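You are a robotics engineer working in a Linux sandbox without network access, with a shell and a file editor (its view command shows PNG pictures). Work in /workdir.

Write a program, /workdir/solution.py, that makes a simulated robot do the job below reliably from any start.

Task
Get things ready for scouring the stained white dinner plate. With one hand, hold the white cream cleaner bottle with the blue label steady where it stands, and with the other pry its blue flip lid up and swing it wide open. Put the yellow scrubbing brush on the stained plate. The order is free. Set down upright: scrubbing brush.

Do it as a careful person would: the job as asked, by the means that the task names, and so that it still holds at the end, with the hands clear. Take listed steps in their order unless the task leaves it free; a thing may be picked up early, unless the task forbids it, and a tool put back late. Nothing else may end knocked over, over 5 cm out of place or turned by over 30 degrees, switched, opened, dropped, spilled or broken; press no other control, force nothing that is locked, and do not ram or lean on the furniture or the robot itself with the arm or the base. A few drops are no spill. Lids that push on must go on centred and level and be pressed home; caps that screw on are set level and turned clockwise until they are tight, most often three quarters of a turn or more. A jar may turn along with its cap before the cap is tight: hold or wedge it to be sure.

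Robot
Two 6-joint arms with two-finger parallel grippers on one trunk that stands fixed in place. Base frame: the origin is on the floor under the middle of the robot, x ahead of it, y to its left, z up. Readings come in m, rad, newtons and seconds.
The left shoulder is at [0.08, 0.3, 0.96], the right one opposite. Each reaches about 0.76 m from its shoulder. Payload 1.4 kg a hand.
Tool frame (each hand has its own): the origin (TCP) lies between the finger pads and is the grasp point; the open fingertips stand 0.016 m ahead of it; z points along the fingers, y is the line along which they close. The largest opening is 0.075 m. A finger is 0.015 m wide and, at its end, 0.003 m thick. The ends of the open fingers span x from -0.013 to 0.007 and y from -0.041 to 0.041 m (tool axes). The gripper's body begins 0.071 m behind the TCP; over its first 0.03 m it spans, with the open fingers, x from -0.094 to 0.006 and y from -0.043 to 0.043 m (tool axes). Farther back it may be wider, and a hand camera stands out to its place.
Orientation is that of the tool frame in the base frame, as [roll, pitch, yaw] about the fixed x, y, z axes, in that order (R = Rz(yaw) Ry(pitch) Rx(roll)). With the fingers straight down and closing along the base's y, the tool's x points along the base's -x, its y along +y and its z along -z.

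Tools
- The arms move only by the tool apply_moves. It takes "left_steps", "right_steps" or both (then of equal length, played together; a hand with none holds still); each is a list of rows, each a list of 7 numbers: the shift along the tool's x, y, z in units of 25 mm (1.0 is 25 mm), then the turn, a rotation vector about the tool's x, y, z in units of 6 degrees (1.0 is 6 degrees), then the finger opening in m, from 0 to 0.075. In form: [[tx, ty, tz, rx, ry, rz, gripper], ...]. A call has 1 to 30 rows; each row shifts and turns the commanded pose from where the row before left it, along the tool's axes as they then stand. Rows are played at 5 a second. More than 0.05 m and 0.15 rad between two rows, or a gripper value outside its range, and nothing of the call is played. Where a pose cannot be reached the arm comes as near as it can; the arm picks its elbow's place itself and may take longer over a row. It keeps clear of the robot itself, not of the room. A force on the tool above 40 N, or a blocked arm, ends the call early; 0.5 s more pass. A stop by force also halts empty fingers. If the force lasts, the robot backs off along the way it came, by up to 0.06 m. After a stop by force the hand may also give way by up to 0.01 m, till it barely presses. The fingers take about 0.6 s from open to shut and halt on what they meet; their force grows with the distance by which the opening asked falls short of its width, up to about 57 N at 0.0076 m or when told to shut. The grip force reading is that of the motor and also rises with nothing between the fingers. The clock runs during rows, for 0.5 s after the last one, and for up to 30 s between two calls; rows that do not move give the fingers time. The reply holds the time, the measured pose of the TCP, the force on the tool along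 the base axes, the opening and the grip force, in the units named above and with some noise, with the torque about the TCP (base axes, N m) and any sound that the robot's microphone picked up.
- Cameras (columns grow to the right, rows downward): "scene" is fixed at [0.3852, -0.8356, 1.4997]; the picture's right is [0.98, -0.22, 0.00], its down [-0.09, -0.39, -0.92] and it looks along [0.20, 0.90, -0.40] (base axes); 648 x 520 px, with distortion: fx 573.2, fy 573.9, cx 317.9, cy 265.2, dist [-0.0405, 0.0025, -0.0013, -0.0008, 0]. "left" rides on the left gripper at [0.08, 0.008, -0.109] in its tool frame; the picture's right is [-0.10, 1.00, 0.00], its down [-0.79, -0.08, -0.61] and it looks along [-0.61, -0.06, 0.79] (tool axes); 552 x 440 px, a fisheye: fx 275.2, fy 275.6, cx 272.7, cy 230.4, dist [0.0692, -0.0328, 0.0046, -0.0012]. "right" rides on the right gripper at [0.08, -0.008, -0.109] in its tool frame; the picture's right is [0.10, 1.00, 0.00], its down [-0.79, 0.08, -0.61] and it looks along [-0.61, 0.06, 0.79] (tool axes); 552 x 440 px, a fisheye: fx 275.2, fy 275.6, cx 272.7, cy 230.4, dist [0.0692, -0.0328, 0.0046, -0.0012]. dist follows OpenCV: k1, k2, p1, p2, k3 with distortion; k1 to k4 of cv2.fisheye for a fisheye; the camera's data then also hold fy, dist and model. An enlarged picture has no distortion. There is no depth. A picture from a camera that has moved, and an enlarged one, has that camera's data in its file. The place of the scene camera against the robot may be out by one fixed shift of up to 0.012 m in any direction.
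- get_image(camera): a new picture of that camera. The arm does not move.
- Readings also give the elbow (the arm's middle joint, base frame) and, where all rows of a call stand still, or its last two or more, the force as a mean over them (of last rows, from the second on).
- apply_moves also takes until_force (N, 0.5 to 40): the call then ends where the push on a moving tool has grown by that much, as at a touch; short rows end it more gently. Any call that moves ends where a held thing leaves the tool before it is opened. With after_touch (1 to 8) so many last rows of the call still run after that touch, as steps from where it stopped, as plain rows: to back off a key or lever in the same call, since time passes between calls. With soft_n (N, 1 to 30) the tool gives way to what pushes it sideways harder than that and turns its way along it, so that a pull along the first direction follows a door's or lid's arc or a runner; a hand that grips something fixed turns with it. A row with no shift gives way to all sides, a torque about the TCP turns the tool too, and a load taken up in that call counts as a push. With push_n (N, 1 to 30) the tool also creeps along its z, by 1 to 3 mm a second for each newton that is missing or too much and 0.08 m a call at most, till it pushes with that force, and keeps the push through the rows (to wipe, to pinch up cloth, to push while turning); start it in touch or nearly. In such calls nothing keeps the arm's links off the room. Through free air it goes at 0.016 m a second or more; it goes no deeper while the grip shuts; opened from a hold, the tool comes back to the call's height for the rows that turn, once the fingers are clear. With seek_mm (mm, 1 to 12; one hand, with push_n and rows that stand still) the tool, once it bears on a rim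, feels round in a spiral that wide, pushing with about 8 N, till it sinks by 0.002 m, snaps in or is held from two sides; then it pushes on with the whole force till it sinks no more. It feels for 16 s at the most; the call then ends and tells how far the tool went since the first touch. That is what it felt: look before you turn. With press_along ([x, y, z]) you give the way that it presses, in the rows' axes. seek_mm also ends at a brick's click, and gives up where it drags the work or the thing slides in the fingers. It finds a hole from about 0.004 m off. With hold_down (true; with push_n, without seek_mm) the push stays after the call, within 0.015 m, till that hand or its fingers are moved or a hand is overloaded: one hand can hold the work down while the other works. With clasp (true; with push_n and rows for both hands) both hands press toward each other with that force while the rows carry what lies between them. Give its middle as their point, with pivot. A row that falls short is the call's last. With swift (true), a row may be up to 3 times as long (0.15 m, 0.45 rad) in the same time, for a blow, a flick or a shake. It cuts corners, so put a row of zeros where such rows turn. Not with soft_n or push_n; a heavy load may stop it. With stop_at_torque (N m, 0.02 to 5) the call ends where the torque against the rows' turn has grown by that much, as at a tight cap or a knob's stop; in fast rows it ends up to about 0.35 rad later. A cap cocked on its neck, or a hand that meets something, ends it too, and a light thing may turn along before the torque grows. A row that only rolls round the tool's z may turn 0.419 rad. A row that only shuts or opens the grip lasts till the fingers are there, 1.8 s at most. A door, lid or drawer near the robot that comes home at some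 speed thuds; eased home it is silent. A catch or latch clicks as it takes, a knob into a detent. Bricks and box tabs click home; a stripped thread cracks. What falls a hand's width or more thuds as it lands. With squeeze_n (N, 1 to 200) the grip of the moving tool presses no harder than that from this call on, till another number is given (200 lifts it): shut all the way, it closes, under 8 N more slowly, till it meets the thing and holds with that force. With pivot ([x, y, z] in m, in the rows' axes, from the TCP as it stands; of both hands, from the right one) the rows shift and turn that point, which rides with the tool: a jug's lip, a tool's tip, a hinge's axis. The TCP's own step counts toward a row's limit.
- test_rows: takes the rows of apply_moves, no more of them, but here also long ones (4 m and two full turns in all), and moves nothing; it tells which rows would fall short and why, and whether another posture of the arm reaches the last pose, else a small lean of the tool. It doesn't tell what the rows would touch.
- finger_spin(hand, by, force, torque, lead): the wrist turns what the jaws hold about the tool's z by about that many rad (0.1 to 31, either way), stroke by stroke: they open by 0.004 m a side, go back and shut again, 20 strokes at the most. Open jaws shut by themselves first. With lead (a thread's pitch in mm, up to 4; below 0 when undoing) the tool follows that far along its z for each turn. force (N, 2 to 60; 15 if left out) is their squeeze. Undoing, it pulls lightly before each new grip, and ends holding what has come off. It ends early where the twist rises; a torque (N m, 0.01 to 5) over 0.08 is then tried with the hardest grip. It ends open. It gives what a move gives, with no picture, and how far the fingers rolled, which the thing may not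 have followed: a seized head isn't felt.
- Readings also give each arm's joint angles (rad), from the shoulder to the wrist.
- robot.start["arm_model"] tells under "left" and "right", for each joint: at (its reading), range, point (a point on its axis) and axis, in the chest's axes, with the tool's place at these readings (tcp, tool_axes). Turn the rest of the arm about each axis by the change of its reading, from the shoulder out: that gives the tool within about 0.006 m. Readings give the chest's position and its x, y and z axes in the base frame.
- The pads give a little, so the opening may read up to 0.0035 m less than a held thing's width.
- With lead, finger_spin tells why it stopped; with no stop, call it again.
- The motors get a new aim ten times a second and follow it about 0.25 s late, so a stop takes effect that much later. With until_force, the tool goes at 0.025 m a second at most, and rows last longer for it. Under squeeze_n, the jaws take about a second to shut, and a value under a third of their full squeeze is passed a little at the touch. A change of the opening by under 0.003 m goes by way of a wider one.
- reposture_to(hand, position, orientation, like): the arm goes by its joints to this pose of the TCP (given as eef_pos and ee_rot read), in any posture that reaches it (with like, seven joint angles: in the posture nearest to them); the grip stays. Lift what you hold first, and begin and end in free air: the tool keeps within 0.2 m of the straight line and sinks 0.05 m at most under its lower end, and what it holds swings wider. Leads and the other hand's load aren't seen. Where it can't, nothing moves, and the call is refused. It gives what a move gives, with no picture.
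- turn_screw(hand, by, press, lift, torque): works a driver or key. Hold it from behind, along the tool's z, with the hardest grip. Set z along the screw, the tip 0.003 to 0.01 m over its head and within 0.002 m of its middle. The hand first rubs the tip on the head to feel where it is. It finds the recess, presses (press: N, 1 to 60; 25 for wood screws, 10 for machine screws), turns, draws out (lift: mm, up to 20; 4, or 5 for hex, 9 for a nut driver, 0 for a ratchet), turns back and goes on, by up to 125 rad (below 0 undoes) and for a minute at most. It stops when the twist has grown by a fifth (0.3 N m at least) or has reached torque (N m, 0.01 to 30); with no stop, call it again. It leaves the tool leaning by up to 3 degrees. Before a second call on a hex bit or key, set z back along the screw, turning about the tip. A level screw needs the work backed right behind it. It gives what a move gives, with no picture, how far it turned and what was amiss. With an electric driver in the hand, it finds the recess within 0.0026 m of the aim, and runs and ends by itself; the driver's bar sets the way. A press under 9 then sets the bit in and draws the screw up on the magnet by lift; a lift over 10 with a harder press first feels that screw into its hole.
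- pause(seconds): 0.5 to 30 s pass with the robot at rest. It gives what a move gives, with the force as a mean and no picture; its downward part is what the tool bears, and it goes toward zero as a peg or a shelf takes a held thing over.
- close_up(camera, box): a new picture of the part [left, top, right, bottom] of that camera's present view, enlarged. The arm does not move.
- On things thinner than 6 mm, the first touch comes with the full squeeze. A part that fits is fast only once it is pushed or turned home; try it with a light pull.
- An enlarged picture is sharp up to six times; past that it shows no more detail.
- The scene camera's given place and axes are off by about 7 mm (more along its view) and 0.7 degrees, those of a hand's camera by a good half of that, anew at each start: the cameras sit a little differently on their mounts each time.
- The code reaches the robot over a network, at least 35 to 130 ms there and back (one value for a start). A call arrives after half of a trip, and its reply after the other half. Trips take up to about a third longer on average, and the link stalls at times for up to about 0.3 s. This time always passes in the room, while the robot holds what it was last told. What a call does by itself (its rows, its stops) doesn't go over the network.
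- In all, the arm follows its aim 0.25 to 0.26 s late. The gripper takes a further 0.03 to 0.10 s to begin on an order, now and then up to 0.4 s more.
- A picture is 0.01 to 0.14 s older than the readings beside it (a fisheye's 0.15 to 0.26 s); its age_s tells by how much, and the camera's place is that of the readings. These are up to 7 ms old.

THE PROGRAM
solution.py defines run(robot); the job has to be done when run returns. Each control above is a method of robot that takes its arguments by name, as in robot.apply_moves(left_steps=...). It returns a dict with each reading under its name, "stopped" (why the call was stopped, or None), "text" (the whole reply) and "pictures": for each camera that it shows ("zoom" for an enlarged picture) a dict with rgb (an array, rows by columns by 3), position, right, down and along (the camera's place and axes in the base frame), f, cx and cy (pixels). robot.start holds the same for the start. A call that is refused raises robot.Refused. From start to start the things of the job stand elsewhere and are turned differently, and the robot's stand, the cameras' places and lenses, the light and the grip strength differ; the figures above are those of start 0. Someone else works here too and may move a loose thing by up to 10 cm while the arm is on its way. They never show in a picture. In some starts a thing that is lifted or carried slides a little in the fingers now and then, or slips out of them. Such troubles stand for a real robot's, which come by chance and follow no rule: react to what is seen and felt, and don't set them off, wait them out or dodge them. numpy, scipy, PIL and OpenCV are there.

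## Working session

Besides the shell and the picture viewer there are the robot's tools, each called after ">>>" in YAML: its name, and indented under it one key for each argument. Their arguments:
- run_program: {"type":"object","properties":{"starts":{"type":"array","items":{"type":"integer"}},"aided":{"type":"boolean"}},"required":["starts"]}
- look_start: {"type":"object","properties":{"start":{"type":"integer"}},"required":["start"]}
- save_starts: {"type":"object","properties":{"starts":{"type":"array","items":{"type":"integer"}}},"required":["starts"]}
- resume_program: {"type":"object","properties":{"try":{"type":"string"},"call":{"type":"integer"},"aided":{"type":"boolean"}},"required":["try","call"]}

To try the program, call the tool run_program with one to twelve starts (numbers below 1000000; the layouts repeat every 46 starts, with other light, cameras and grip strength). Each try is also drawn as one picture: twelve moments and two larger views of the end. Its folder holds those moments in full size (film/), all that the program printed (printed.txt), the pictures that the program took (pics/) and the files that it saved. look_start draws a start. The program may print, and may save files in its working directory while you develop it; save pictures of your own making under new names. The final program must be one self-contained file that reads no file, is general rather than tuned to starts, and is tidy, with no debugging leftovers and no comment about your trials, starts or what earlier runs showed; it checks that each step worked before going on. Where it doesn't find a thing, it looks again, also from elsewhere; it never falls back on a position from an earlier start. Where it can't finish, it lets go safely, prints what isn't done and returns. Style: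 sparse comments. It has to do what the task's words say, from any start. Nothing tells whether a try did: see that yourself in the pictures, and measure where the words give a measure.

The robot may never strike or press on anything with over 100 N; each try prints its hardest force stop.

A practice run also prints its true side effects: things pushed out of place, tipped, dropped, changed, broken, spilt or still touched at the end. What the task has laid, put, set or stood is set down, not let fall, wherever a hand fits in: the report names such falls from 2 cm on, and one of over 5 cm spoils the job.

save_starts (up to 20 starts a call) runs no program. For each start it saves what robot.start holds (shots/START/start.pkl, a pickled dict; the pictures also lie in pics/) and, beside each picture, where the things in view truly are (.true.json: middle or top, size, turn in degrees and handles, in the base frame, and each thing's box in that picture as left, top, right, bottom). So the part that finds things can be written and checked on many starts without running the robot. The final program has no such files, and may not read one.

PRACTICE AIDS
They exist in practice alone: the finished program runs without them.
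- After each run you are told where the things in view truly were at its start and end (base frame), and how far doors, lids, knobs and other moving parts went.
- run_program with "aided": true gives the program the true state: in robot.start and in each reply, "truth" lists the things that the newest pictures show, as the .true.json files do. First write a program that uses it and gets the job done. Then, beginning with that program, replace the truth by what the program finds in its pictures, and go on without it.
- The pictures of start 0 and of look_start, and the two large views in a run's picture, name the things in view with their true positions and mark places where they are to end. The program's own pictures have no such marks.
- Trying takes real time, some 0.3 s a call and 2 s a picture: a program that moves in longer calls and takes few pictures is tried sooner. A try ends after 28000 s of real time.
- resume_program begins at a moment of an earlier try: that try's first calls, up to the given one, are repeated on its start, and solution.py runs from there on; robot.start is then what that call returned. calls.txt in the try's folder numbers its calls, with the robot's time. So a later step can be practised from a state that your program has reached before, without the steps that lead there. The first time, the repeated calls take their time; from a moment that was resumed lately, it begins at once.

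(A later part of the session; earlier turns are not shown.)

View /workdir/dev/m.png

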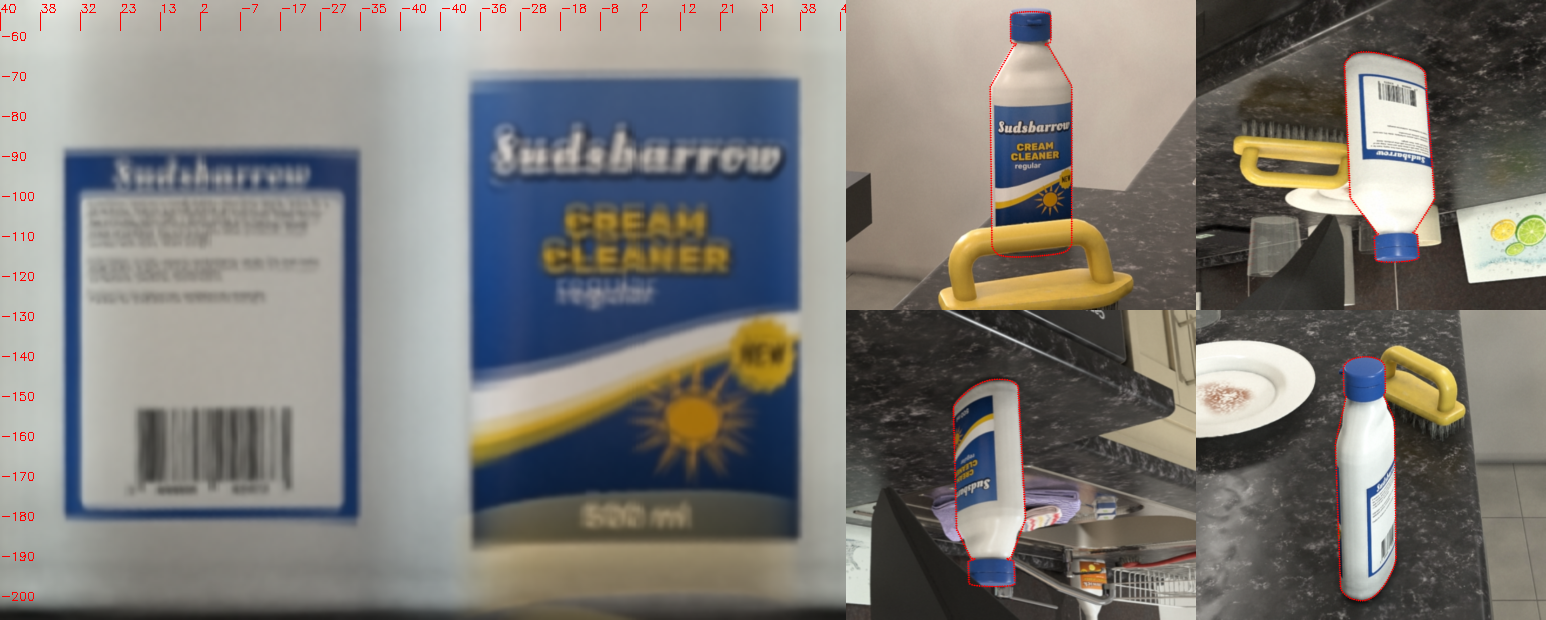

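```bash
cd /workdir; ls; ls dev; ls runs | tail -30; cat dev/v2.py; cat dev/base.py
```

```text
__pycache__
dev
pics
runs
shots
solution.py
start0
base.py
botfit.py
brushfit.py
capdim.py
data.py
exp.py
kin.py
last.sh
lay.py
lidlog.py
m.png
mont.py
reach.py
sheet0.png
sheet1.png
sheet2.png
sheet3.png
sheet4.png
sheet5.png
sheet6.png
sheet7.png
showlog.py
summ.py
t1.py
v2.py
vis.py
006_start7
007_start7
008_start7
009_start7
010_start7
011_start7
012_start7
013_start7
014_start7
015_start7
016_start7
017_start32
018_start32
019_start32
020_start32
021_start32
022_start32
025_start18
026_start47
026_start48
026_start49
026_start51
026_start52
026_start53
026_start57
026_start60
026_start66
026_start73
026_start74
026_start88
import cv2
import numpy as np
from scipy.ndimage import gaussian_filter1d, map_coordinates
from scipy.spatial.transform import Rotation as Rot

UP = np.array([0.0, 0.0, 1.0])
COUNTER = 0.90


def unit(v):
    return v / (np.linalg.norm(v, axis=-1, keepdims=True) + 1e-12)


def turn(axis, deg):
    return Rot.from_rotvec(np.asarray(axis, float) * np.radians(deg)).as_matrix()


def wrap(deg):
    return (deg + 180) % 360 - 180


def azimuth(v):
    return np.degrees(np.arctan2(v[1], v[0]))


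class View:
    def __init__(self, pic, shift=0.0):
        self.rgb = cv2.GaussianBlur(pic["rgb"].astype(np.float32), (0, 0), 0.8)
        self.pos = np.array(pic["position"], float) + shift
        u, _, v = np.linalg.svd(np.array([pic["right"], pic["down"], pic["along"]], float))
        self.axes = u @ v
        self.f = np.array([pic["f"], pic.get("fy", pic["f"])])
        self.c = np.array([pic["cx"], pic["cy"]])
        self.k = pic.get("dist") or [0, 0, 0, 0]
        self.fisheye = pic.get("model") == "fisheye"
        self.size = np.array(self.rgb.shape[1::-1])

    def _gain(self, t):
        k, t2 = self.k, np.minimum(t * t, 2.5)
        return 1 + t2 * (k[0] + t2 * (k[1] + (t2 * (k[2] + t2 * k[3]) if self.fisheye else 0)))

    def project(self, points):
        d = (np.asarray(points) - self.pos) @ self.axes.T
        r = np.hypot(d[..., 0], d[..., 1]) + 1e-12
        t = np.arctan2(r, d[..., 2]) if self.fisheye else r / np.maximum(d[..., 2], 0.01)
        return d[..., :2] * (t * self._gain(t) / r)[..., None] * self.f + self.c

    def ray(self, uv):
        m = (np.asarray(uv, float) - self.c) / self.f
        t = r = np.linalg.norm(m, axis=-1, keepdims=True) + 1e-12
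        for _ in range(8):
            t = r / self._gain(t)
        t = t if self.fisheye else np.arctan(t)
        return np.concatenate([m / r * np.sin(t), np.cos(t)], -1) @ self.axes

    def scale(self, point):
        """Pixels per metre at a point."""
        side = unit(np.cross(point - self.pos, self.axes[1]))
        return np.linalg.norm(self.project(point + 1e-3 * side) - self.project(point)) * 1e3

    def inside(self, uv, margin=2):
        return np.all((uv >= margin) & (uv <= self.size - 1 - margin), -1)


def sample(image, uv):
    if image.ndim == 3:
        return np.stack([sample(image[..., k], uv) for k in range(image.shape[2])], -1)
    return map_coordinates(image, [uv[..., 1], uv[..., 0]], order=1, mode="nearest")


def ramp(x, low, high):
    return np.clip((x - low) / (high - low), 0, 1)


def blue(rgb):
    r, b = rgb[..., 0], rgb[..., 2]
    return ramp((b - r) / (b + r + 30), 0.08, 0.26)


def yellow(rgb):
    r, g, b = rgb[..., 0], rgb[..., 1], rgb[..., 2]
    warm = np.minimum(r, g)
    return ramp((warm - b) / (warm + b + 40), 0.10, 0.24) * ramp(r / (g + 1), 0.82, 0.92) * ramp(warm, 35, 60)


def white(rgb):
    low, high = rgb.min(-1), rgb.max(-1)
    return ramp(low / np.percentile(low[::4, ::4], 98), 0.35, 0.6) * ramp(low / (high + 1), 0.55, 0.7)


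def ring(radius, z, n=40):
    a = np.linspace(0, 2 * np.pi, n, endpoint=False)
    return np.stack([radius * np.cos(a), radius * np.sin(a), np.full(n, z)], 1)


def hulls(view, parts):
    uv = [np.clip(view.project(p), -4000, 4000).astype(np.float32) for p in parts]
    return [(u, cv2.convexHull(u, returnPoints=False)[:, 0]) for u in uv]


def paint(view, parts, step=1):
    mask = np.zeros((view.size[::-1] + step - 1) // step, np.uint8)
    for uv, order in hulls(view, parts):
        cv2.fillConvexPoly(mask, np.round(uv[order] * 16 / step).astype(np.int32), 1, shift=4)
    return mask


def outline(view, parts, gap):
    """Samples along the silhouette of convex parts: two vertices, the share of the second, the normal."""
    found, polygons, base = [], hulls(view, parts), 0
    for k, (uv, order) in enumerate(polygons):
        i, j = order, np.roll(order, -1)
        edge = uv[j] - uv[i]
        length = np.linalg.norm(edge, axis=1) + 1e-9
        run = np.cumsum(length)
        at = np.arange(gap / 2, run[-1], max(gap, run[-1] / 400))
        e = np.searchsorted(run, at)
        share = 1 - (run[e] - at) / length[e]
        normal = edge[e, ::-1] * [1, -1] / length[e, None]
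        probe = uv[i[e]] + share[:, None] * edge[e] + 1.5 * normal
        free = view.inside(probe, 4)
        for m, (other, corners) in enumerate(polygons):
            if m != k:
                a = other[corners]
                d, q = np.roll(a, -1, 0) - a, probe[:, None] - a
                free &= (d[:, 0] * q[..., 1] - d[:, 1] * q[..., 0]).min(1) < 0
        found.append(np.column_stack([i[e] + base, j[e] + base, share, normal])[free])
        base += len(uv)
    found = np.vstack(found)
    return found[:, 0].astype(int), found[:, 1].astype(int), found[:, 2:3], found[:, 3:]


def fit(view, colour, model, x0, spread, reaches, start=None):
    """Pulls the model's silhouette onto the picture's edges; gives the parameters and the share that matches."""
    x = np.array(x0 if start is None else start, float)
    spread, match = np.asarray(spread, float), 0.0
    px = view.scale(x[:3])
    for reach in np.maximum(np.array(reaches) * px, 2.5):
        i, j, share, normal = outline(view, model(x), max(2.0, 0.002 * px))
        if len(i) < 12:
            return x, 0.0

        def pixels(y):
            points = np.vstack(model(y))
            return view.project(points[i] * (1 - share) + points[j] * share)

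        uv = pixels(x)
        t = np.linspace(-2 * reach, 2 * reach, 41)
        line = uv[:, None] + t[:, None] * normal[:, None]
        tone = sample(colour, line)
        drop = np.maximum(-gaussian_filter1d(tone, 1.2, axis=1, order=1), 0)
        if reach <= max(0.0025 * px, 2.5):
            step = gaussian_filter1d(np.sqrt(sample(view.rgb, line) + 4), 1.2, axis=1, order=1)
            step = np.linalg.norm(step, axis=2) / (t[1] - t[0])
            wide = sample(colour, uv[:, None] + np.array([-2, -1, 1, 2])[:, None] * (0.001 * px + 1.5) * normal[:, None])
            contrast = ramp(wide[:, :2].max(1) - wide[:, 2:].min(1), 0, 0.4)
            drop = step / (step + 0.5) * contrast[:, None]
        k = np.argmax((drop * np.exp(-0.5 * (t / reach / 1.3) ** 2))[:, 1:-1], 1) + 1
        a, b, c = (drop[np.arange(len(k)), k + d] for d in (-1, 0, 1))
        offset = t[k] + (t[1] - t[0]) * np.clip(0.5 * (a - c) / (a - 2 * b + c - 1e-9), -1, 1)
        weight = ramp(b / (np.percentile(b, 75) + 1e-6), 0.15, 0.6)
        jac = np.stack([((pixels(x + 0.01 * d) - uv) * normal).sum(1) * 100 for d in np.diag(spread)], 1)
        noise, move = max(0.8, reach / 4), np.zeros(len(x))
        for n in range(8):
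            miss = (offset - jac @ move) / noise
            w = weight / (1 + (miss / (1 + 3 / (1 + n))) ** 2) ** 2 / noise ** 2 * min(1, 60 / len(i))
            move = np.linalg.solve(jac.T @ (w[:, None] * jac) + np.eye(len(x)), jac.T @ (w * offset) + (x0 - x) / spread)
        x = x + move * spread
        match = np.mean((weight > 0) & (abs(offset - jac @ move) < 1 + 0.0004 * px))
    return x, match


def frame(x):
    """Parameters: position, tilt about the base's x and y (rad), yaw (degrees)."""
    return x[:3], Rot.from_rotvec([x[3], x[4], 0]).as_matrix() @ turn(UP, x[5])


def placed(parts, x):
    p, R = frame(x)
    return [p + part @ R.T for part in parts]


def brush_parts():
    plan = np.array([[-81.6, 17], [-76.6, 23.2], [37.6, 31.6], [53.6, 28.6], [78.6, 8.3], [81.6, 4]])
    plan = np.vstack([plan, plan * [1, -1]])
    inner = plan - 2.4 * unit(plan * [0.2, 1])
    layers = ((inner, 23.3), (plan, 25.7), (plan, 33.3), (inner, 35.7))
    base = np.vstack([np.column_stack([q, np.full(len(q), z)]) for q, z in layers])
    path = np.array([[-65.7, 35.7], [-66.7, 59.9], [-61.5, 70], [-51.7, 74.3],
                     [32.5, 74.3], [42.3, 70], [49.9, 59.9], [54.3, 35.7]])
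    along = unit(np.diff(path, axis=0))
    along = unit(np.vstack([along[:1], along[1:] + along[:-1], along[-1:]]))
    c, s = ring(1, 0, 12).T[:2]
    rings = [np.column_stack([p[0] - 9.7 * d[1] * c, 14.4 * s, p[1] + 9.7 * d[0] * c]) for p, d in zip(path, along)]
    return [part / 1000 for part in [base] + [np.vstack(rings[k:k + 2]) for k in range(len(rings) - 1)]]


BRUSH = brush_parts()
CAP_R, SEAM = 0.01955, 0.205
COLLAR = np.vstack([ring(CAP_R, -0.0137), ring(CAP_R, 0)])
LID = np.vstack([ring(CAP_R, 0), ring(CAP_R, 0.0085), ring(CAP_R - 0.0006, 0.0099), ring(CAP_R - 0.002, 0.0105)])
import numpy as np, time, pickle, cv2
from scipy.spatial.transform import Rotation as Rot
L1,L2,BEND,L4,L5,OFF=0.264,0.2521,0.2405,0.0740,0.1666,0.0435
LO=np.array([-2.58,-1.535,0.0,-1.535,-1.535,-2.059]);HI=np.array([2.58,2.059,3.054,1.535,1.535,2.059])
UP=np.array([0,0,1.])
def ik(side,p,R):
    x,y,z=R[...,0],R[...,1],R[...,2]
    W=p-L5*z-OFF*x-np.array([0.06,0.3*side,0.96])
    a=np.arctan2(W[...,1],W[...,0]);c,s=np.cos(a),np.sin(a)
    e=np.stack([c,s,0*c],-1);n=np.stack([-s,c,0*c],-1)
    zn=(z*n).sum(-1);q5=np.arcsin(np.clip(zn,-1,1))
    t=np.arctan2((z*e).sum(-1),z[...,2]);t=np.where(t<-1,t+2*np.pi,t)
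    r=np.hypot(W[...,0],W[...,1])-0.02-L4*np.sin(t);h=W[...,2]-L4*np.cos(t)
    d=np.hypot(r,h)
    b=np.arccos(np.clip((d*d-L1**2-L2**2)/(2*L1*L2),-1,1))
    q1=np.arctan2(r,h)-np.arctan2(L2*np.sin(b),L1+L2*np.cos(b))
    q3=b+BEND;q4=t-q1-q3
    x0=e*np.cos(t)[...,None]+np.array([0,0,-1.])*np.sin(t)[...,None]
    q6=np.arctan2(-(y*x0).sum(-1),(x*x0).sum(-1))
    return np.stack([a,q1,q3,q4,q5,q6],-1),L1+L2-d
def tool(head,tilt,roll=0):
    h,t,r=np.radians([head,tilt,roll])
    z=np.array([np.cos(h)*np.cos(t),np.sin(h)*np.cos(t),-np.sin(t)]);y=np.array([-np.sin(h),np.cos(h),0]);x=np.cross(y,z)
    return np.stack([x*np.cos(r)+y*np.sin(r),y*np.cos(r)-x*np.sin(r),z],1)
def hv(d): return np.array([np.cos(np.radians(d)),np.sin(np.radians(d)),0])
LOG=[]
class Bot:
    def __init__(s,robot):
        s.r=robot;s.last=robot.start;s.grip={h:robot.start[h+'_opening'] for h in('left','right')};s.n=0;s.scene=robot.start.get('pictures',{}).get('scene')
    def pose(s,h): return np.array(s.last[h+'_eef_pos']),Rot.from_euler('xyz',s.last[h+'_ee_rot']).as_matrix()
    def note(s,tag,r):
        s.n+=1
        if 'left_eef_pos' in r: s.last=r
        LOG.append((s.n,tag,{k:v for k,v in r.items() if k!='pictures'}))
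        pickle.dump(LOG,open('log.pkl','wb'))
        return r
    def rows(s,h,poses,step=0.02,turn=0.1):
        p,R=s.pose(h);out=[]
        for P,Q in poses:
            P=np.array(P,float)
            w=Rot.from_matrix(R.T@Q).as_rotvec()
            n=max(1,int(np.ceil(max(np.linalg.norm(P-p)/step,np.linalg.norm(w)/turn))))
            d=(P-p)/n;dR=Rot.from_rotvec(w/n).as_matrix()
            for i in range(n):
                out.append([*(R.T@d/0.025),*(np.degrees(w/n)/6),s.grip[h]]);R=R@dR
            p=P
        return [[float(v) for v in r] for r in out]
    def play(s,h,rows,tag='',**k):
        for i in range(0,len(rows),30):
            r=s.note(tag,s.r.apply_moves(**{h+'_steps':rows[i:i+30]},**k))
            if r['stopped']: break
        return r
    def go(s,h,p,R=None,tag='go',step=0.02,turn=0.1,**k):
        if R is None:R=s.pose(h)[1]
        return s.play(h,s.rows(h,[(np.array(p),R)],step,turn),tag,**k)
    def shift(s,h,d,tag='shift',n=1,**k):
        R=s.pose(h)[1]
        return s.play(h,[[*map(float,R.T@np.array(d)/0.025/n),0,0,0,s.grip[h]]]*n,tag,**k)
    def jaw(s,h,w,**k):
        s.grip[h]=w
        return s.play(h,[[0,0,0,0,0,0,w]]*3,'jaw',**k)
    def img(s,c): return s.note('img '+c,s.r.get_image(camera=c))
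    def zoom(s,c,X,half):
        if c!='scene':
            P,R=s.pose(c);sg=1 if c=='left' else -1
            cam=P+R@[0.08,0.008*sg,-0.109];d=R.T@(np.array(X)-cam)
            v3=np.array([d@[-0.1*sg,1,0],d@[-0.79,-0.08*sg,-0.61],d@[-0.61,-0.06*sg,0.79]])
            th=np.arctan2(np.hypot(*v3[:2]),v3[2]);u,v=np.array([272.7,230.4])+275*th*(1+0.06*th*th)*v3[:2]/np.hypot(*v3[:2])
            w=min(half*275/np.linalg.norm(d),270);hh=w*0.8;u=np.clip(u,w,552-w);v=np.clip(v,hh,440-hh)
            return s.note('zoom',s.r.close_up(camera=c,box=[int(u-w),int(v-hh),int(u+w),int(v+hh)]))
        if s.scene is None: s.scene=s.img('scene')['pictures']['scene']
        p=s.scene
        d=np.array(X)-p['position'];z=d@p['along'];u=p['cx']+p['f']*(d@p['right'])/z;v=p['cy']+p['f']*(d@p['down'])/z
        w=half*p['f']/z;hh=w*0.8
        u=np.clip(u,w,648-w);v=np.clip(v,hh,520-hh)
        return s.note('zoom',s.r.close_up(camera=c,box=[int(u-w),int(v-hh),int(u+w),int(v+hh)]))
    def truth(s,r=None): return {t['name']:t for t in (r or s.last)['truth']}
    def ready(s):
        for h,g in(('left',1),('right',-1)):
            p,R=s.pose(h)
            s.go(h,[0.27,p[1],1.0]);s.go(h,[0.36,0.3*g,1.17],tool(-20*g,40))
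    def fine(s,h,p,R,**k):
        s.go(h,p,R,**k);s.go(h,p,R)
class Bot2(Bot):
    def __init__(s,robot,cmd=None):
        super().__init__(robot);s.cmd={h:s.pose(h) for h in('left','right')}
    def rows(s,h,poses,step=0.02,turn=0.1):
        p,R=s.cmd[h];out=[]
        for P,Q in poses:
            P=np.array(P,float)
            w=Rot.from_matrix(R.T@Q).as_rotvec()
            n=max(1,int(np.ceil(max(np.linalg.norm(P-p)/step,np.linalg.norm(w)/turn))))
            d=(P-p)/n;dR=Rot.from_rotvec(w/n).as_matrix()
            for i in range(n):
                out.append([*(R.T@d/0.025),*(np.degrees(w/n)/6),s.grip[h]]);R=R@dR
            p=P
        s.cmd[h]=(np.array(p),R)
        return [[float(v) for v in r] for r in out]
    def play(s,h,rows,tag='',**k):
        r=super().play(h,rows,tag,**k)
        if r['stopped']: s.cmd[h]=s.pose(h)
        return r
    def go(s,h,p,R=None,tag='go',step=0.02,turn=0.1,**k):
        if R is None:R=s.cmd[h][1]
        return s.play(h,s.rows(h,[(np.array(p),R)],step,turn),tag,**k)
    def shift(s,h,d,tag='shift',n=1,**k):
        return s.go(h,s.cmd[h][0]+d,tag=tag,step=max(np.linalg.norm(d),1e-6)/n*1.001,**k)
    def rep(s,h,p,R):
        q=s.last[h+'_joint angles']
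        r=s.note('rep',s.r.reposture_to(hand=h,position=[float(v) for v in p],orientation=[float(v) for v in Rot.from_matrix(R).as_euler('xyz')],like=q));s.cmd[h]=(np.array(p),R);return r
    def err(s,h):
        p,R=s.pose(h);P,Q=s.cmd[h]
        return ((p-P)*1000).round(1),np.degrees(Rot.from_matrix(Q.T@R).as_rotvec()).round(1)
    def dither(s,h,a=0.008,b=0.04,n=8):
        p,R=s.cmd[h];ps=[]
        for i in range(n):
            k=(-1)**i*(1-i/n)
            ps.append((p+k*a*np.array([1,1,1.]),R@Rot.from_rotvec(k*b*np.ones(3)).as_matrix()))
        return s.play(h,s.rows(h,ps+[(p,R)],0.05,0.15),'dither')
```

```bash
cd /workdir; cat dev/exp.py; cat dev/lay.py; python dev/lay.py; cat dev/data.py; cat dev/brushfit.py dev/botfit.py; cat dev/mont.py dev/last.sh dev/lidlog.py
```

```text
def both(b,f):
    for h,g in(('left',1),('right',-1)):
        r=b.play(h,b.rows(h,f(g,b.cmd[h][0]),0.04,0.14))
        if np.abs(b.err(h)[0]).max()>10: print(h,b.err(h),[v for k,v in r.items() if 'reach' in k]);b.cmd[h]=b.pose(h)
def run(robot):
    b=Bot2(robot);T=b.truth()
    json.dump(list(T.values()),open('truth.json','w'))
    B=np.array(T['cream cleaner']['centre']);S=np.array(T['scrubbing brush']['centre'])
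    both(b,lambda g,p:[([min(p[0],0.27),p[1],max(p[2],0.93)],tool(0,80)),([0.26,p[1],1.05],tool(0,65)),([0.27,0.3*g,1.15],tool(-25*g,48))])
    b.img('scene');b.zoom('scene',B,0.17);b.zoom('scene',S,0.13)
    for h in('left','right'): b.img(h)
    for h in('left','right'): b.zoom(h,B,0.15);b.zoom(h,S,0.14)
    both(b,lambda g,p:[([0.27,0.38*g,1.25],tool(15*g,10)),([0.22,0.52*g,1.28],tool(60*g,-15))])
    for h in('left','right'):
        p,R=b.pose(h);b.zoom(h,p+R@[0,0,0.01],0.055)
import json,numpy as np
LAY={}
for s in range(46):
    T={}
    for c in('scene','left','right'):
        for t in json.load(open(f'/workdir/shots/{s}/pics/000_{c}.true.json'))['things']: T.setdefault(t['name'],t)
    LAY[s]=T
def wrap(a): return (a+180)%360-180
if __name__=='__main__':
  for s,T in LAY.items():
    b=T['cream cleaner'];c=np.array(b['centre']);psi=wrap(b['yaw']-90)
    o=f'{s:2d} B({c[0]:.2f},{c[1]:5.2f}) psi{psi:5.0f}'
    for n,g in(('L',1),('R',-1)):
        d=c[:2]-[0.06,0.3*g];a=np.degrees(np.arctan2(d[1],d[0]));o+=f' {n} d{np.hypot(*d):.2f} r{a:4.0f} al{wrap(a-psi-180):5.0f}'
    r=T['scrubbing brush'];p=T['dinner plate']
    o+=f" br({r['centre'][0]:.2f},{r['centre'][1]:5.2f}) {r['yaw']:4.0f} pl({p['centre'][0]:.2f},{p['centre'][1]:5.2f}) dR{np.hypot(p['centre'][0]-.06,p['centre'][1]+.3):.2f}"
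    print(o)
 0 B(0.46, 0.20) psi -173 L d0.41 r -14 al  -21 R d0.64 r  51 al   44 br(0.48,-0.12)   72 pl(0.72,-0.10) dR0.69
 1 B(0.50, 0.10) psi  -64 L d0.48 r -25 al -141 R d0.59 r  42 al  -74 br(0.56,-0.09)   33 pl(0.82,-0.23) dR0.76
 2 B(0.59, 0.16) psi  -19 L d0.55 r -14 al -175 R d0.71 r  41 al -120 br(0.55,-0.14)  -46 pl(0.82,-0.18) dR0.77
 3 B(0.50, 0.05) psi  -67 L d0.50 r -30 al -143 R d0.56 r  39 al  -74 br(0.43,-0.13)  -58 pl(0.72,-0.08) dR0.70
 4 B(0.60, 0.10) psi  -72 L d0.58 r -20 al -128 R d0.67 r  36 al  -72 br(0.51,-0.07)   43 pl(0.77,-0.27) dR0.71
 5 B(0.52, 0.21) psi   -4 L d0.47 r -11 al  173 R d0.69 r  48 al -128 br(0.51,-0.08) -138 pl(0.82,-0.19) dR0.77
 6 B(0.56, 0.15) psi   79 L d0.53 r -16 al   85 R d0.68 r  42 al  143 br(0.47, 0.02) -153 pl(0.72,-0.09) dR0.69
 7 B(0.62, 0.14) psi -133 L d0.58 r -16 al  -63 R d0.71 r  38 al   -9 br(0.56,-0.06)  -62 pl(0.81,-0.11) dR0.77
 8 B(0.56, 0.15) psi -145 L d0.53 r -17 al  -52 R d0.67 r  42 al    7 br(0.39,-0.14)  -96 pl(0.67,-0.16) dR0.62
 9 B(0.52, 0.17) psi -165 L d0.48 r -16 al  -31 R d0.65 r  46 al   31 br(0.40,-0.15)   75 pl(0.69,-0.25) dR0.63
10 B(0.60, 0.14) psi  -79 L d0.57 r -17 al -118 R d0.69 r  39 al  -62 br(0.63,-0.17)   87 pl(0.82,-0.18) dR0.77
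11 B(0.43, 0.22) psi   21 L d0.38 r -13 al  146 R d0.63 r  54 al -147 br(0.47, 0.05) -178 pl(0.74,-0.01) dR0.74
12 B(0.61, 0.20) psi   -6 L d0.56 r -10 al  176 R d0.74 r  42 al -132 br(0.51,-0.13) -144 pl(0.82,-0.20) dR0.77
13 B(0.50, 0.20) psi -166 L d0.45 r -13 al  -27 R d0.67 r  49 al   35 br(0.53, 0.04)  -24 pl(0.77,-0.01) dR0.77
14 B(0.59, 0.20) psi  125 L d0.54 r -11 al   44 R d0.72 r  43 al   98 br(0.51,-0.11)   85 pl(0.79,-0.17) dR0.74
15 B(0.53, 0.03) psi    0 L d0.54 r -30 al  150 R d0.57 r  35 al -145 br(0.51,-0.22)  141 pl(0.75,-0.20) dR0.70
16 B(0.47, 0.07) psi   47 L d0.47 r -29 al  104 R d0.56 r  42 al  175 br(0.56,-0.13)  -66 pl(0.77,-0.12) dR0.73
17 B(0.46, 0.11) psi -121 L d0.44 r -26 al  -85 R d0.57 r  46 al  -13 br(0.54,-0.14)  -45 pl(0.77,-0.23) dR0.71
18 B(0.39, 0.28) psi    8 L d0.33 r  -3 al  169 R d0.67 r  60 al -128 br(0.43, 0.16) -180 pl(0.75,-0.03) dR0.74
19 B(0.41, 0.12) psi  -77 L d0.39 r -27 al -130 R d0.55 r  51 al  -52 br(0.53,-0.02) -173 pl(0.77,-0.16) dR0.72
20 B(0.60, 0.04) psi   20 L d0.60 r -26 al  134 R d0.64 r  32 al -168 br(0.47,-0.02)  101 pl(0.82,-0.19) dR0.77
21 B(0.56, 0.11) psi   61 L d0.53 r -21 al   98 R d0.65 r  39 al  158 br(0.55,-0.15) -144 pl(0.82,-0.12) dR0.78
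22 B(0.49, 0.20) psi  -41 L d0.44 r -13 al -152 R d0.66 r  49 al  -90 br(0.51,-0.08) -122 pl(0.82,-0.18) dR0.77
23 B(0.53, 0.28) psi  158 L d0.47 r  -2 al   20 R d0.75 r  51 al   73 br(0.50, 0.03)  -25 pl(0.77,-0.09) dR0.74
24 B(0.52, 0.17) psi  -14 L d0.47 r -16 al  178 R d0.66 r  46 al -120 br(0.58,-0.04)   41 pl(0.82,-0.16) dR0.77
25 B(0.62, 0.21) psi   -6 L d0.57 r  -9 al  177 R d0.76 r  42 al -132 br(0.62,-0.10)   89 pl(0.82,-0.16) dR0.77
26 B(0.58, 0.14) psi  -41 L d0.55 r -17 al -156 R d0.69 r  40 al  -99 br(0.55,-0.14)  103 pl(0.82,-0.18) dR0.77
27 B(0.63, 0.27) psi -152 L d0.57 r  -3 al  -31 R d0.81 r  45 al   17 br(0.57,-0.04)  -93 pl(0.80,-0.08) dR0.77
28 B(0.53, 0.10) psi  167 L d0.51 r -23 al  -10 R d0.61 r  40 al   53 br(0.58,-0.11)   13 pl(0.82,-0.15) dR0.77
29 B(0.52, 0.08) psi -111 L d0.51 r -26 al  -95 R d0.60 r  40 al  -29 br(0.38,-0.19)  170 pl(0.66,-0.29) dR0.60
30 B(0.50, 0.10) psi  -93 L d0.49 r -24 al -111 R d0.60 r  42 al  -45 br(0.50,-0.09)   -3 pl(0.74,-0.13) dR0.70
31 B(0.54, 0.25) psi  -51 L d0.48 r  -6 al -135 R d0.73 r  49 al  -80 br(0.52,-0.01)   85 pl(0.75,-0.15) dR0.71
32 B(0.49, 0.04) psi   36 L d0.50 r -31 al  113 R d0.55 r  39 al -177 br(0.48,-0.28)  121 pl(0.76,-0.28) dR0.70
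33 B(0.53, 0.28) psi -115 L d0.47 r  -2 al  -67 R d0.75 r  51 al  -14 br(0.51,-0.15)  130 pl(0.75,-0.09) dR0.72
34 B(0.59, 0.04) psi -120 L d0.59 r -27 al  -87 R d0.63 r  32 al  -28 br(0.58,-0.19)  -98 pl(0.77,-0.17) dR0.72
35 B(0.62,-0.01) psi -100 L d0.63 r -29 al -109 R d0.63 r  28 al  -52 br(0.49,-0.23)  -72 pl(0.77,-0.29) dR0.71
36 B(0.59, 0.17) psi  -22 L d0.54 r -14 al -172 R d0.71 r  42 al -116 br(0.45,-0.00)   24 pl(0.77,-0.01) dR0.77
37 B(0.49,-0.07) psi  -67 L d0.56 r -40 al -153 R d0.49 r  29 al  -84 br(0.59,-0.30)   88 pl(0.79,-0.27) dR0.73
38 B(0.63, 0.22) psi  -90 L d0.57 r  -8 al  -98 R d0.77 r  42 al  -48 br(0.48, 0.08) -124 pl(0.75, 0.02) dR0.76
39 B(0.43, 0.15) psi  -30 L d0.40 r -22 al -172 R d0.59 r  50 al -100 br(0.55,-0.14) -105 pl(0.77,-0.19) dR0.72
40 B(0.53, 0.29) psi -143 L d0.47 r  -1 al  -38 R d0.76 r  51 al   14 br(0.53, 0.10) -137 pl(0.72,-0.17) dR0.67
41 B(0.60, 0.12) psi  -45 L d0.57 r -18 al -153 R d0.69 r  38 al  -97 br(0.61,-0.19)   96 pl(0.81,-0.15) dR0.76
42 B(0.64,-0.12) psi -137 L d0.71 r -36 al  -79 R d0.61 r  17 al  -26 br(0.47,-0.34)   32 pl(0.62,-0.61) dR0.64
43 B(0.59, 0.18) psi  -76 L d0.54 r -13 al -117 R d0.71 r  42 al  -62 br(0.50,-0.23)   55 pl(0.78,-0.22) dR0.73
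44 B(0.51, 0.14) psi  161 L d0.48 r -19 al   -0 R d0.63 r  44 al   63 br(0.55,-0.19) -100 pl(0.80,-0.33) dR0.74
45 B(0.55, 0.06) psi   57 L d0.55 r -26 al   97 R d0.61 r  36 al  159 br(0.56,-0.25)  151 pl(0.81,-0.17) dR0.76
import glob,json,numpy as np,sys
sys.path.insert(0,'/workdir/dev')
from vis import load
DATA={}
for d in sorted(glob.glob('/workdir/runs/026_*')):
    f=sorted(glob.glob(d+'/pics/*.png'))[3:]
    T={t['name']:t for t in json.load(open(d+'/truth.json'))}
    DATA[int(d.split('start')[1])]=dict(zip(['scene','sB','sS','left','right','lB','lS','rB','rS','lF','rF'],f),T=T)
import sys;sys.path.insert(0,'dev')
from v2 import *
from vis import load
from data import DATA
def brush(s):
    xb,wb,xm,wm,xt,wt,z0,z1,x1,x2,x3,x4,zt,zk,rw,rt,bev=s
    plan=np.array([[xb,wb-0.006],[xb+0.005,wb],[xm-0.008,wm],[xm+0.008,wm-0.003],[xt-0.003,wt],[xt,wt/2]])
    plan=np.vstack([plan,plan*[1,-1]]);inner=plan-bev*unit(plan*[0.2,1])
    base=np.vstack([np.c_[q,np.full(len(q),z)] for q,z in((inner,z0),(plan,z0+bev),(plan,z1-bev),(inner,z1))])
    c=0.3*(zt-zk)
    path=np.array([[x1,z1],[x1-0.001,zk],[x1+0.3*(x2-x1),zt-c],[x2,zt],[x3,zt],[x3+0.45*(x4-x3),zt-c],[x3+0.8*(x4-x3),zk],[x4,z1]])
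    d=unit(np.diff(path,axis=0));d=unit(np.vstack([d[:1],d[1:]+d[:-1],d[-1:]]));a=np.linspace(0,2*np.pi,12,endpoint=False)
    rings=[np.c_[p[0]-rt*q[1]*np.cos(a),rw*np.sin(a),p[1]+rt*q[0]*np.cos(a)] for p,q in zip(path,d)]
    return [base]+[np.vstack(rings[k:k+2]) for k in range(len(rings)-1)]
S0=np.array([-0.0815,0.023,0.04,0.0315,0.0815,0.008,0.027,0.039,-0.063,-0.048,0.036,0.056,0.0745,0.058,0.0125,0.0095,0.002])
def overlay(v,parts):
    im=v.rgb.astype(np.uint8).copy();i,j,sh,n=outline(v,parts,4);P=np.vstack(parts)
    for u in v.project(P[i]*(1-sh)+P[j]*sh): cv2.circle(im,(int(u[0]*16),int(u[1]*16)),16,(255,0,0),-1,cv2.LINE_AA,4)
    return im
if __name__=='__main__':
  V=[]
  for s,D in DATA.items():
    t=D['T']['scrubbing brush']
    for k in('sS','lS','rS'):
        v=View(load(D[k]));x0=np.array([*t['centre'][:2],0.9,0,0,t['yaw']]);V.append([s,k,v,yellow(v.rgb),x0,x0.copy()])
  S=np.array([-0.077, 0.0227, 0.0433, 0.031, 0.0815, 0.0082, 0.0258, 0.0383, -0.0643, -0.049, 0.0348, 0.0546, 0.0744, 0.0596, 0.0137, 0.0096, 0.0028])
  for it in range(6):
    dS=[]
    for e in V:
        s,k,v,c,x0,x=e;B=brush(S)
        x,q=fit(v,c,lambda y:placed(B,y),x0,[.03,.03,.03,.04,.04,8],([.02,.012,.008] if it==0 else [])+[.005,.003,.002,.001],x);e[5]=x
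        if it==5 and k=='sS': print(s,k,((x-x0)[:3]*1000).round(),np.degrees(x[3:5]).round(1),round(x[5]-x0[5],1),round(q,2))
        if q>0.45 and it<5:
            y,q=fit(v,c,lambda y:placed(brush(y[6:]),y),np.r_[x,S],np.r_[.01,.01,.01,.02,.02,2,np.full(len(S),0.0015)],[.003,.002,.001]);dS.append(y[6:]-S)
    if it<5: S=S+1.3*np.median(dS,0);G=[e for e in V if e[1]=='sS'];k=np.median([np.linalg.norm(e[4][:3]-e[2].pos)/np.linalg.norm(e[5][:3]-e[2].pos) for e in G]);S*=k;m=(S[0]+S[4])/2;S[[0,2,4,8,9,10,11]]-=m;S[[6,7,12,13]]+=0.084-S[12]-S[15];print(round(k,3),S.round(4).tolist()) if it==4 else 0
  ims=[cv2.resize(overlay(e[2],placed(brush(S),e[5])),(400,360)) for e in V[:12]]
  cv2.imwrite('dev/m.png',np.vstack([np.hstack(ims[i:i+4]) for i in(0,4,8)])[...,::-1])
import sys;sys.path.insert(0,'dev')
from v2 import *
from vis import load
from data import DATA
from brushfit import overlay
def section(a,b,e,z,n=40):
    r=ring(1,z,n);r[:,:2]=np.sign(r[:,:2])*abs(r[:,:2])**e*[a,b];return r
def body(s):
    a,b,e,z1,z2,rn,bn,zb=s;e*=100
    return [np.vstack([section(a-0.003,b-0.003,e,-SEAM),section(a,b,e,zb),section(a,b,e,z1),section(rn,bn,1,z2)]),np.vstack([COLLAR,LID])]
def cap_start(v,c,guess):
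    n,lab,st,cen=cv2.connectedComponentsWithStats(cv2.morphologyEx((c>0.5).astype(np.uint8),cv2.MORPH_CLOSE,np.ones((3,3))));px=v.scale(guess);best=(None,0)
    for k in range(1,n):
        if 0.3<st[k,4]/(px*px*0.0011)<2 and np.linalg.norm(cen[k]-v.project(guess))<0.07*px:
            x0=np.r_[v.pos+v.ray(cen[k])*np.linalg.norm(guess-v.pos),0,0,0]
            r=fit(v,c,lambda y:placed([np.vstack([COLLAR,LID])],y),x0,[.03,.03,.03,.04,.04,1],[.006,.003,.002,.001])
            if r[1]>best[1]: best=r
    return best
if __name__=='__main__':
  V=[];S=np.array([0.04,0.023,0.0065,-0.052,-0.018,0.018,0.018,-0.199])
  for s,D in DATA.items():
    t=D['T']['cream cleaner']
    for k in('sB','lB','rB'):
        v=View(load(D[k]));c=np.array([*t['centre'][:2],1.105]);x,q=cap_start(v,blue(v.rgb),c)
        if q<0.6: print(s,k,'no cap',round(q,2));continue
        x[3:]=0,0,t['yaw'];V.append([s,k,v,np.maximum(blue(v.rgb),white(v.rgb)),x,x.copy(),c])
  for it in range(4):
    dS=[]
    for e in V:
        s,k,v,c,x0,x,c0=e;B=body(S)
        x,q=fit(v,c,lambda y:placed(B,y),x0,[.01,.01,.01,.04,.04,2],([.012,.008] if it==0 else [])+[.005,.003,.002,.001],x);e[5]=x
        if it==3 and k=='sB': print(s,k,((x0[:3]-c0)*1000).round(),((x[:3]-c0)*1000).round(),np.degrees(x[3:5]).round(1),round(x[5]-x0[5],1),round(q,2))
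        if q>0.45 and it<3:
            y,q=fit(v,c,lambda y:placed(body(y[6:]),y),np.r_[x,S],np.r_[.01,.01,.01,.02,.02,1,np.full(len(S),0.0015)],[.003,.002,.001]);dS.append(y[6:]-S)
    if it<3: S=S+np.median(dS,0);S[0]=0.04;print(len(dS),S.round(4).tolist())
  acc=0;W=1e-6
  P=np.stack([section(*S[:2],S[2]*100,z,720) for z in np.arange(-0.05,-0.205,-0.0005)]);d=np.roll(P,-1,1)-np.roll(P,1,1);N=unit(np.cross(d,UP))
  for s,k,v,c,x0,x,c0 in V:
    p,R=frame(x);Q=p+P@R.T;w=np.maximum(((N@R.T)*unit(v.pos-Q)).sum(-1)-0.3,0)[...,None]*(k=='sB');acc=acc+w*sample(v.rgb,v.project(Q));W=W+w
  top=(acc/W).astype(np.uint8)
  s_=np.r_[0,np.cumsum(np.linalg.norm(np.diff(P[0],axis=0),axis=1))];idx=np.searchsorted(s_,np.arange(0,s_[-1],0.0005));top=top[:,idx];top=cv2.resize(top,None,fx=2,fy=2)
  for u in range(0,top.shape[1],40): cv2.putText(top,str(round(P[0,idx[u//2],0]*1000)),(u,12),0,0.4,(255,0,0));cv2.line(top,(u,12),(u,30),(255,0,0))
  for u in range(40,top.shape[0],40): cv2.putText(top,str(-50-u//4),(0,u),0,0.4,(255,0,0))
  ims=[cv2.resize(overlay(e[2],placed(body(S),e[5])),(350,310)) for e in V[:4]]
  g=np.vstack([np.hstack(ims[:2]),np.hstack(ims[2:])]);cv2.imwrite('dev/m.png',np.hstack([top[:620],g[:top.shape[0]]])[...,::-1])
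import sys,cv2,numpy as np
# usage: mont.py out cols scale files...
out,cols,sc=sys.argv[1],int(sys.argv[2]),float(sys.argv[3]); fs=sys.argv[4:]
ims=[cv2.imread(f) for f in fs]
H=max(i.shape[0] for i in ims);W=max(i.shape[1] for i in ims)
g=[]
for f,i in zip(fs,ims):
    c=np.zeros((H,W,3),np.uint8);c[:i.shape[0],:i.shape[1]]=i
    c=cv2.resize(c,None,fx=sc,fy=sc,interpolation=cv2.INTER_AREA if sc<1 else cv2.INTER_CUBIC)
    p=f.split('/');cv2.putText(c,(p[-3] if len(p)>2 else '')+'/'+p[-1][:-4],(3,12),0,0.45,(0,255,0),1);g.append(c)
while len(g)%cols:g.append(np.zeros_like(g[0]))
cv2.imwrite(out,np.vstack([np.hstack(g[i:i+cols]) for i in range(0,len(g),cols)]))
cd /workdir; d=$(ls -d runs/* | tail -1); cat $d/printed.txt | tail -${4:-12}; python3 dev/showlog.py $d $1 ${3:-0} | grep -v -e zoom -e img | sed 's/ o0.0[0-9]* g[0-9.]*//; s/\[left_mean force/[Lm/; s/\[right_mean force/[Rm/'; python3 dev/mont.py dev/m.png 3 0.7 $(ls $d/pics/*.png | tail -$2)
import pickle,sys,glob,numpy as np
d=sys.argv[1] if len(sys.argv)>1 else sorted(glob.glob('runs/*'))[-1]
L=pickle.load(open(d+'/log.pkl','rb'));last='';o=[]
for n,t,r in L:
    T={x['name']:x for x in r.get('truth',[])}
    if r.get('stopped'): o.append(f'{n} STOP {r["stopped"]}')
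    if t.startswith('img') and 'cream cleaner flip lid' in T and 'cream cleaner' in T:
        B=T['cream cleaner'];o.append(f"{n} {last}: lid {T['cream cleaner flip lid']['now']} B {B['centre']} yaw {B['yaw']} tilt {B['tilt']}")
    elif t!='zoom': last=t
print('\n'.join(o))
```

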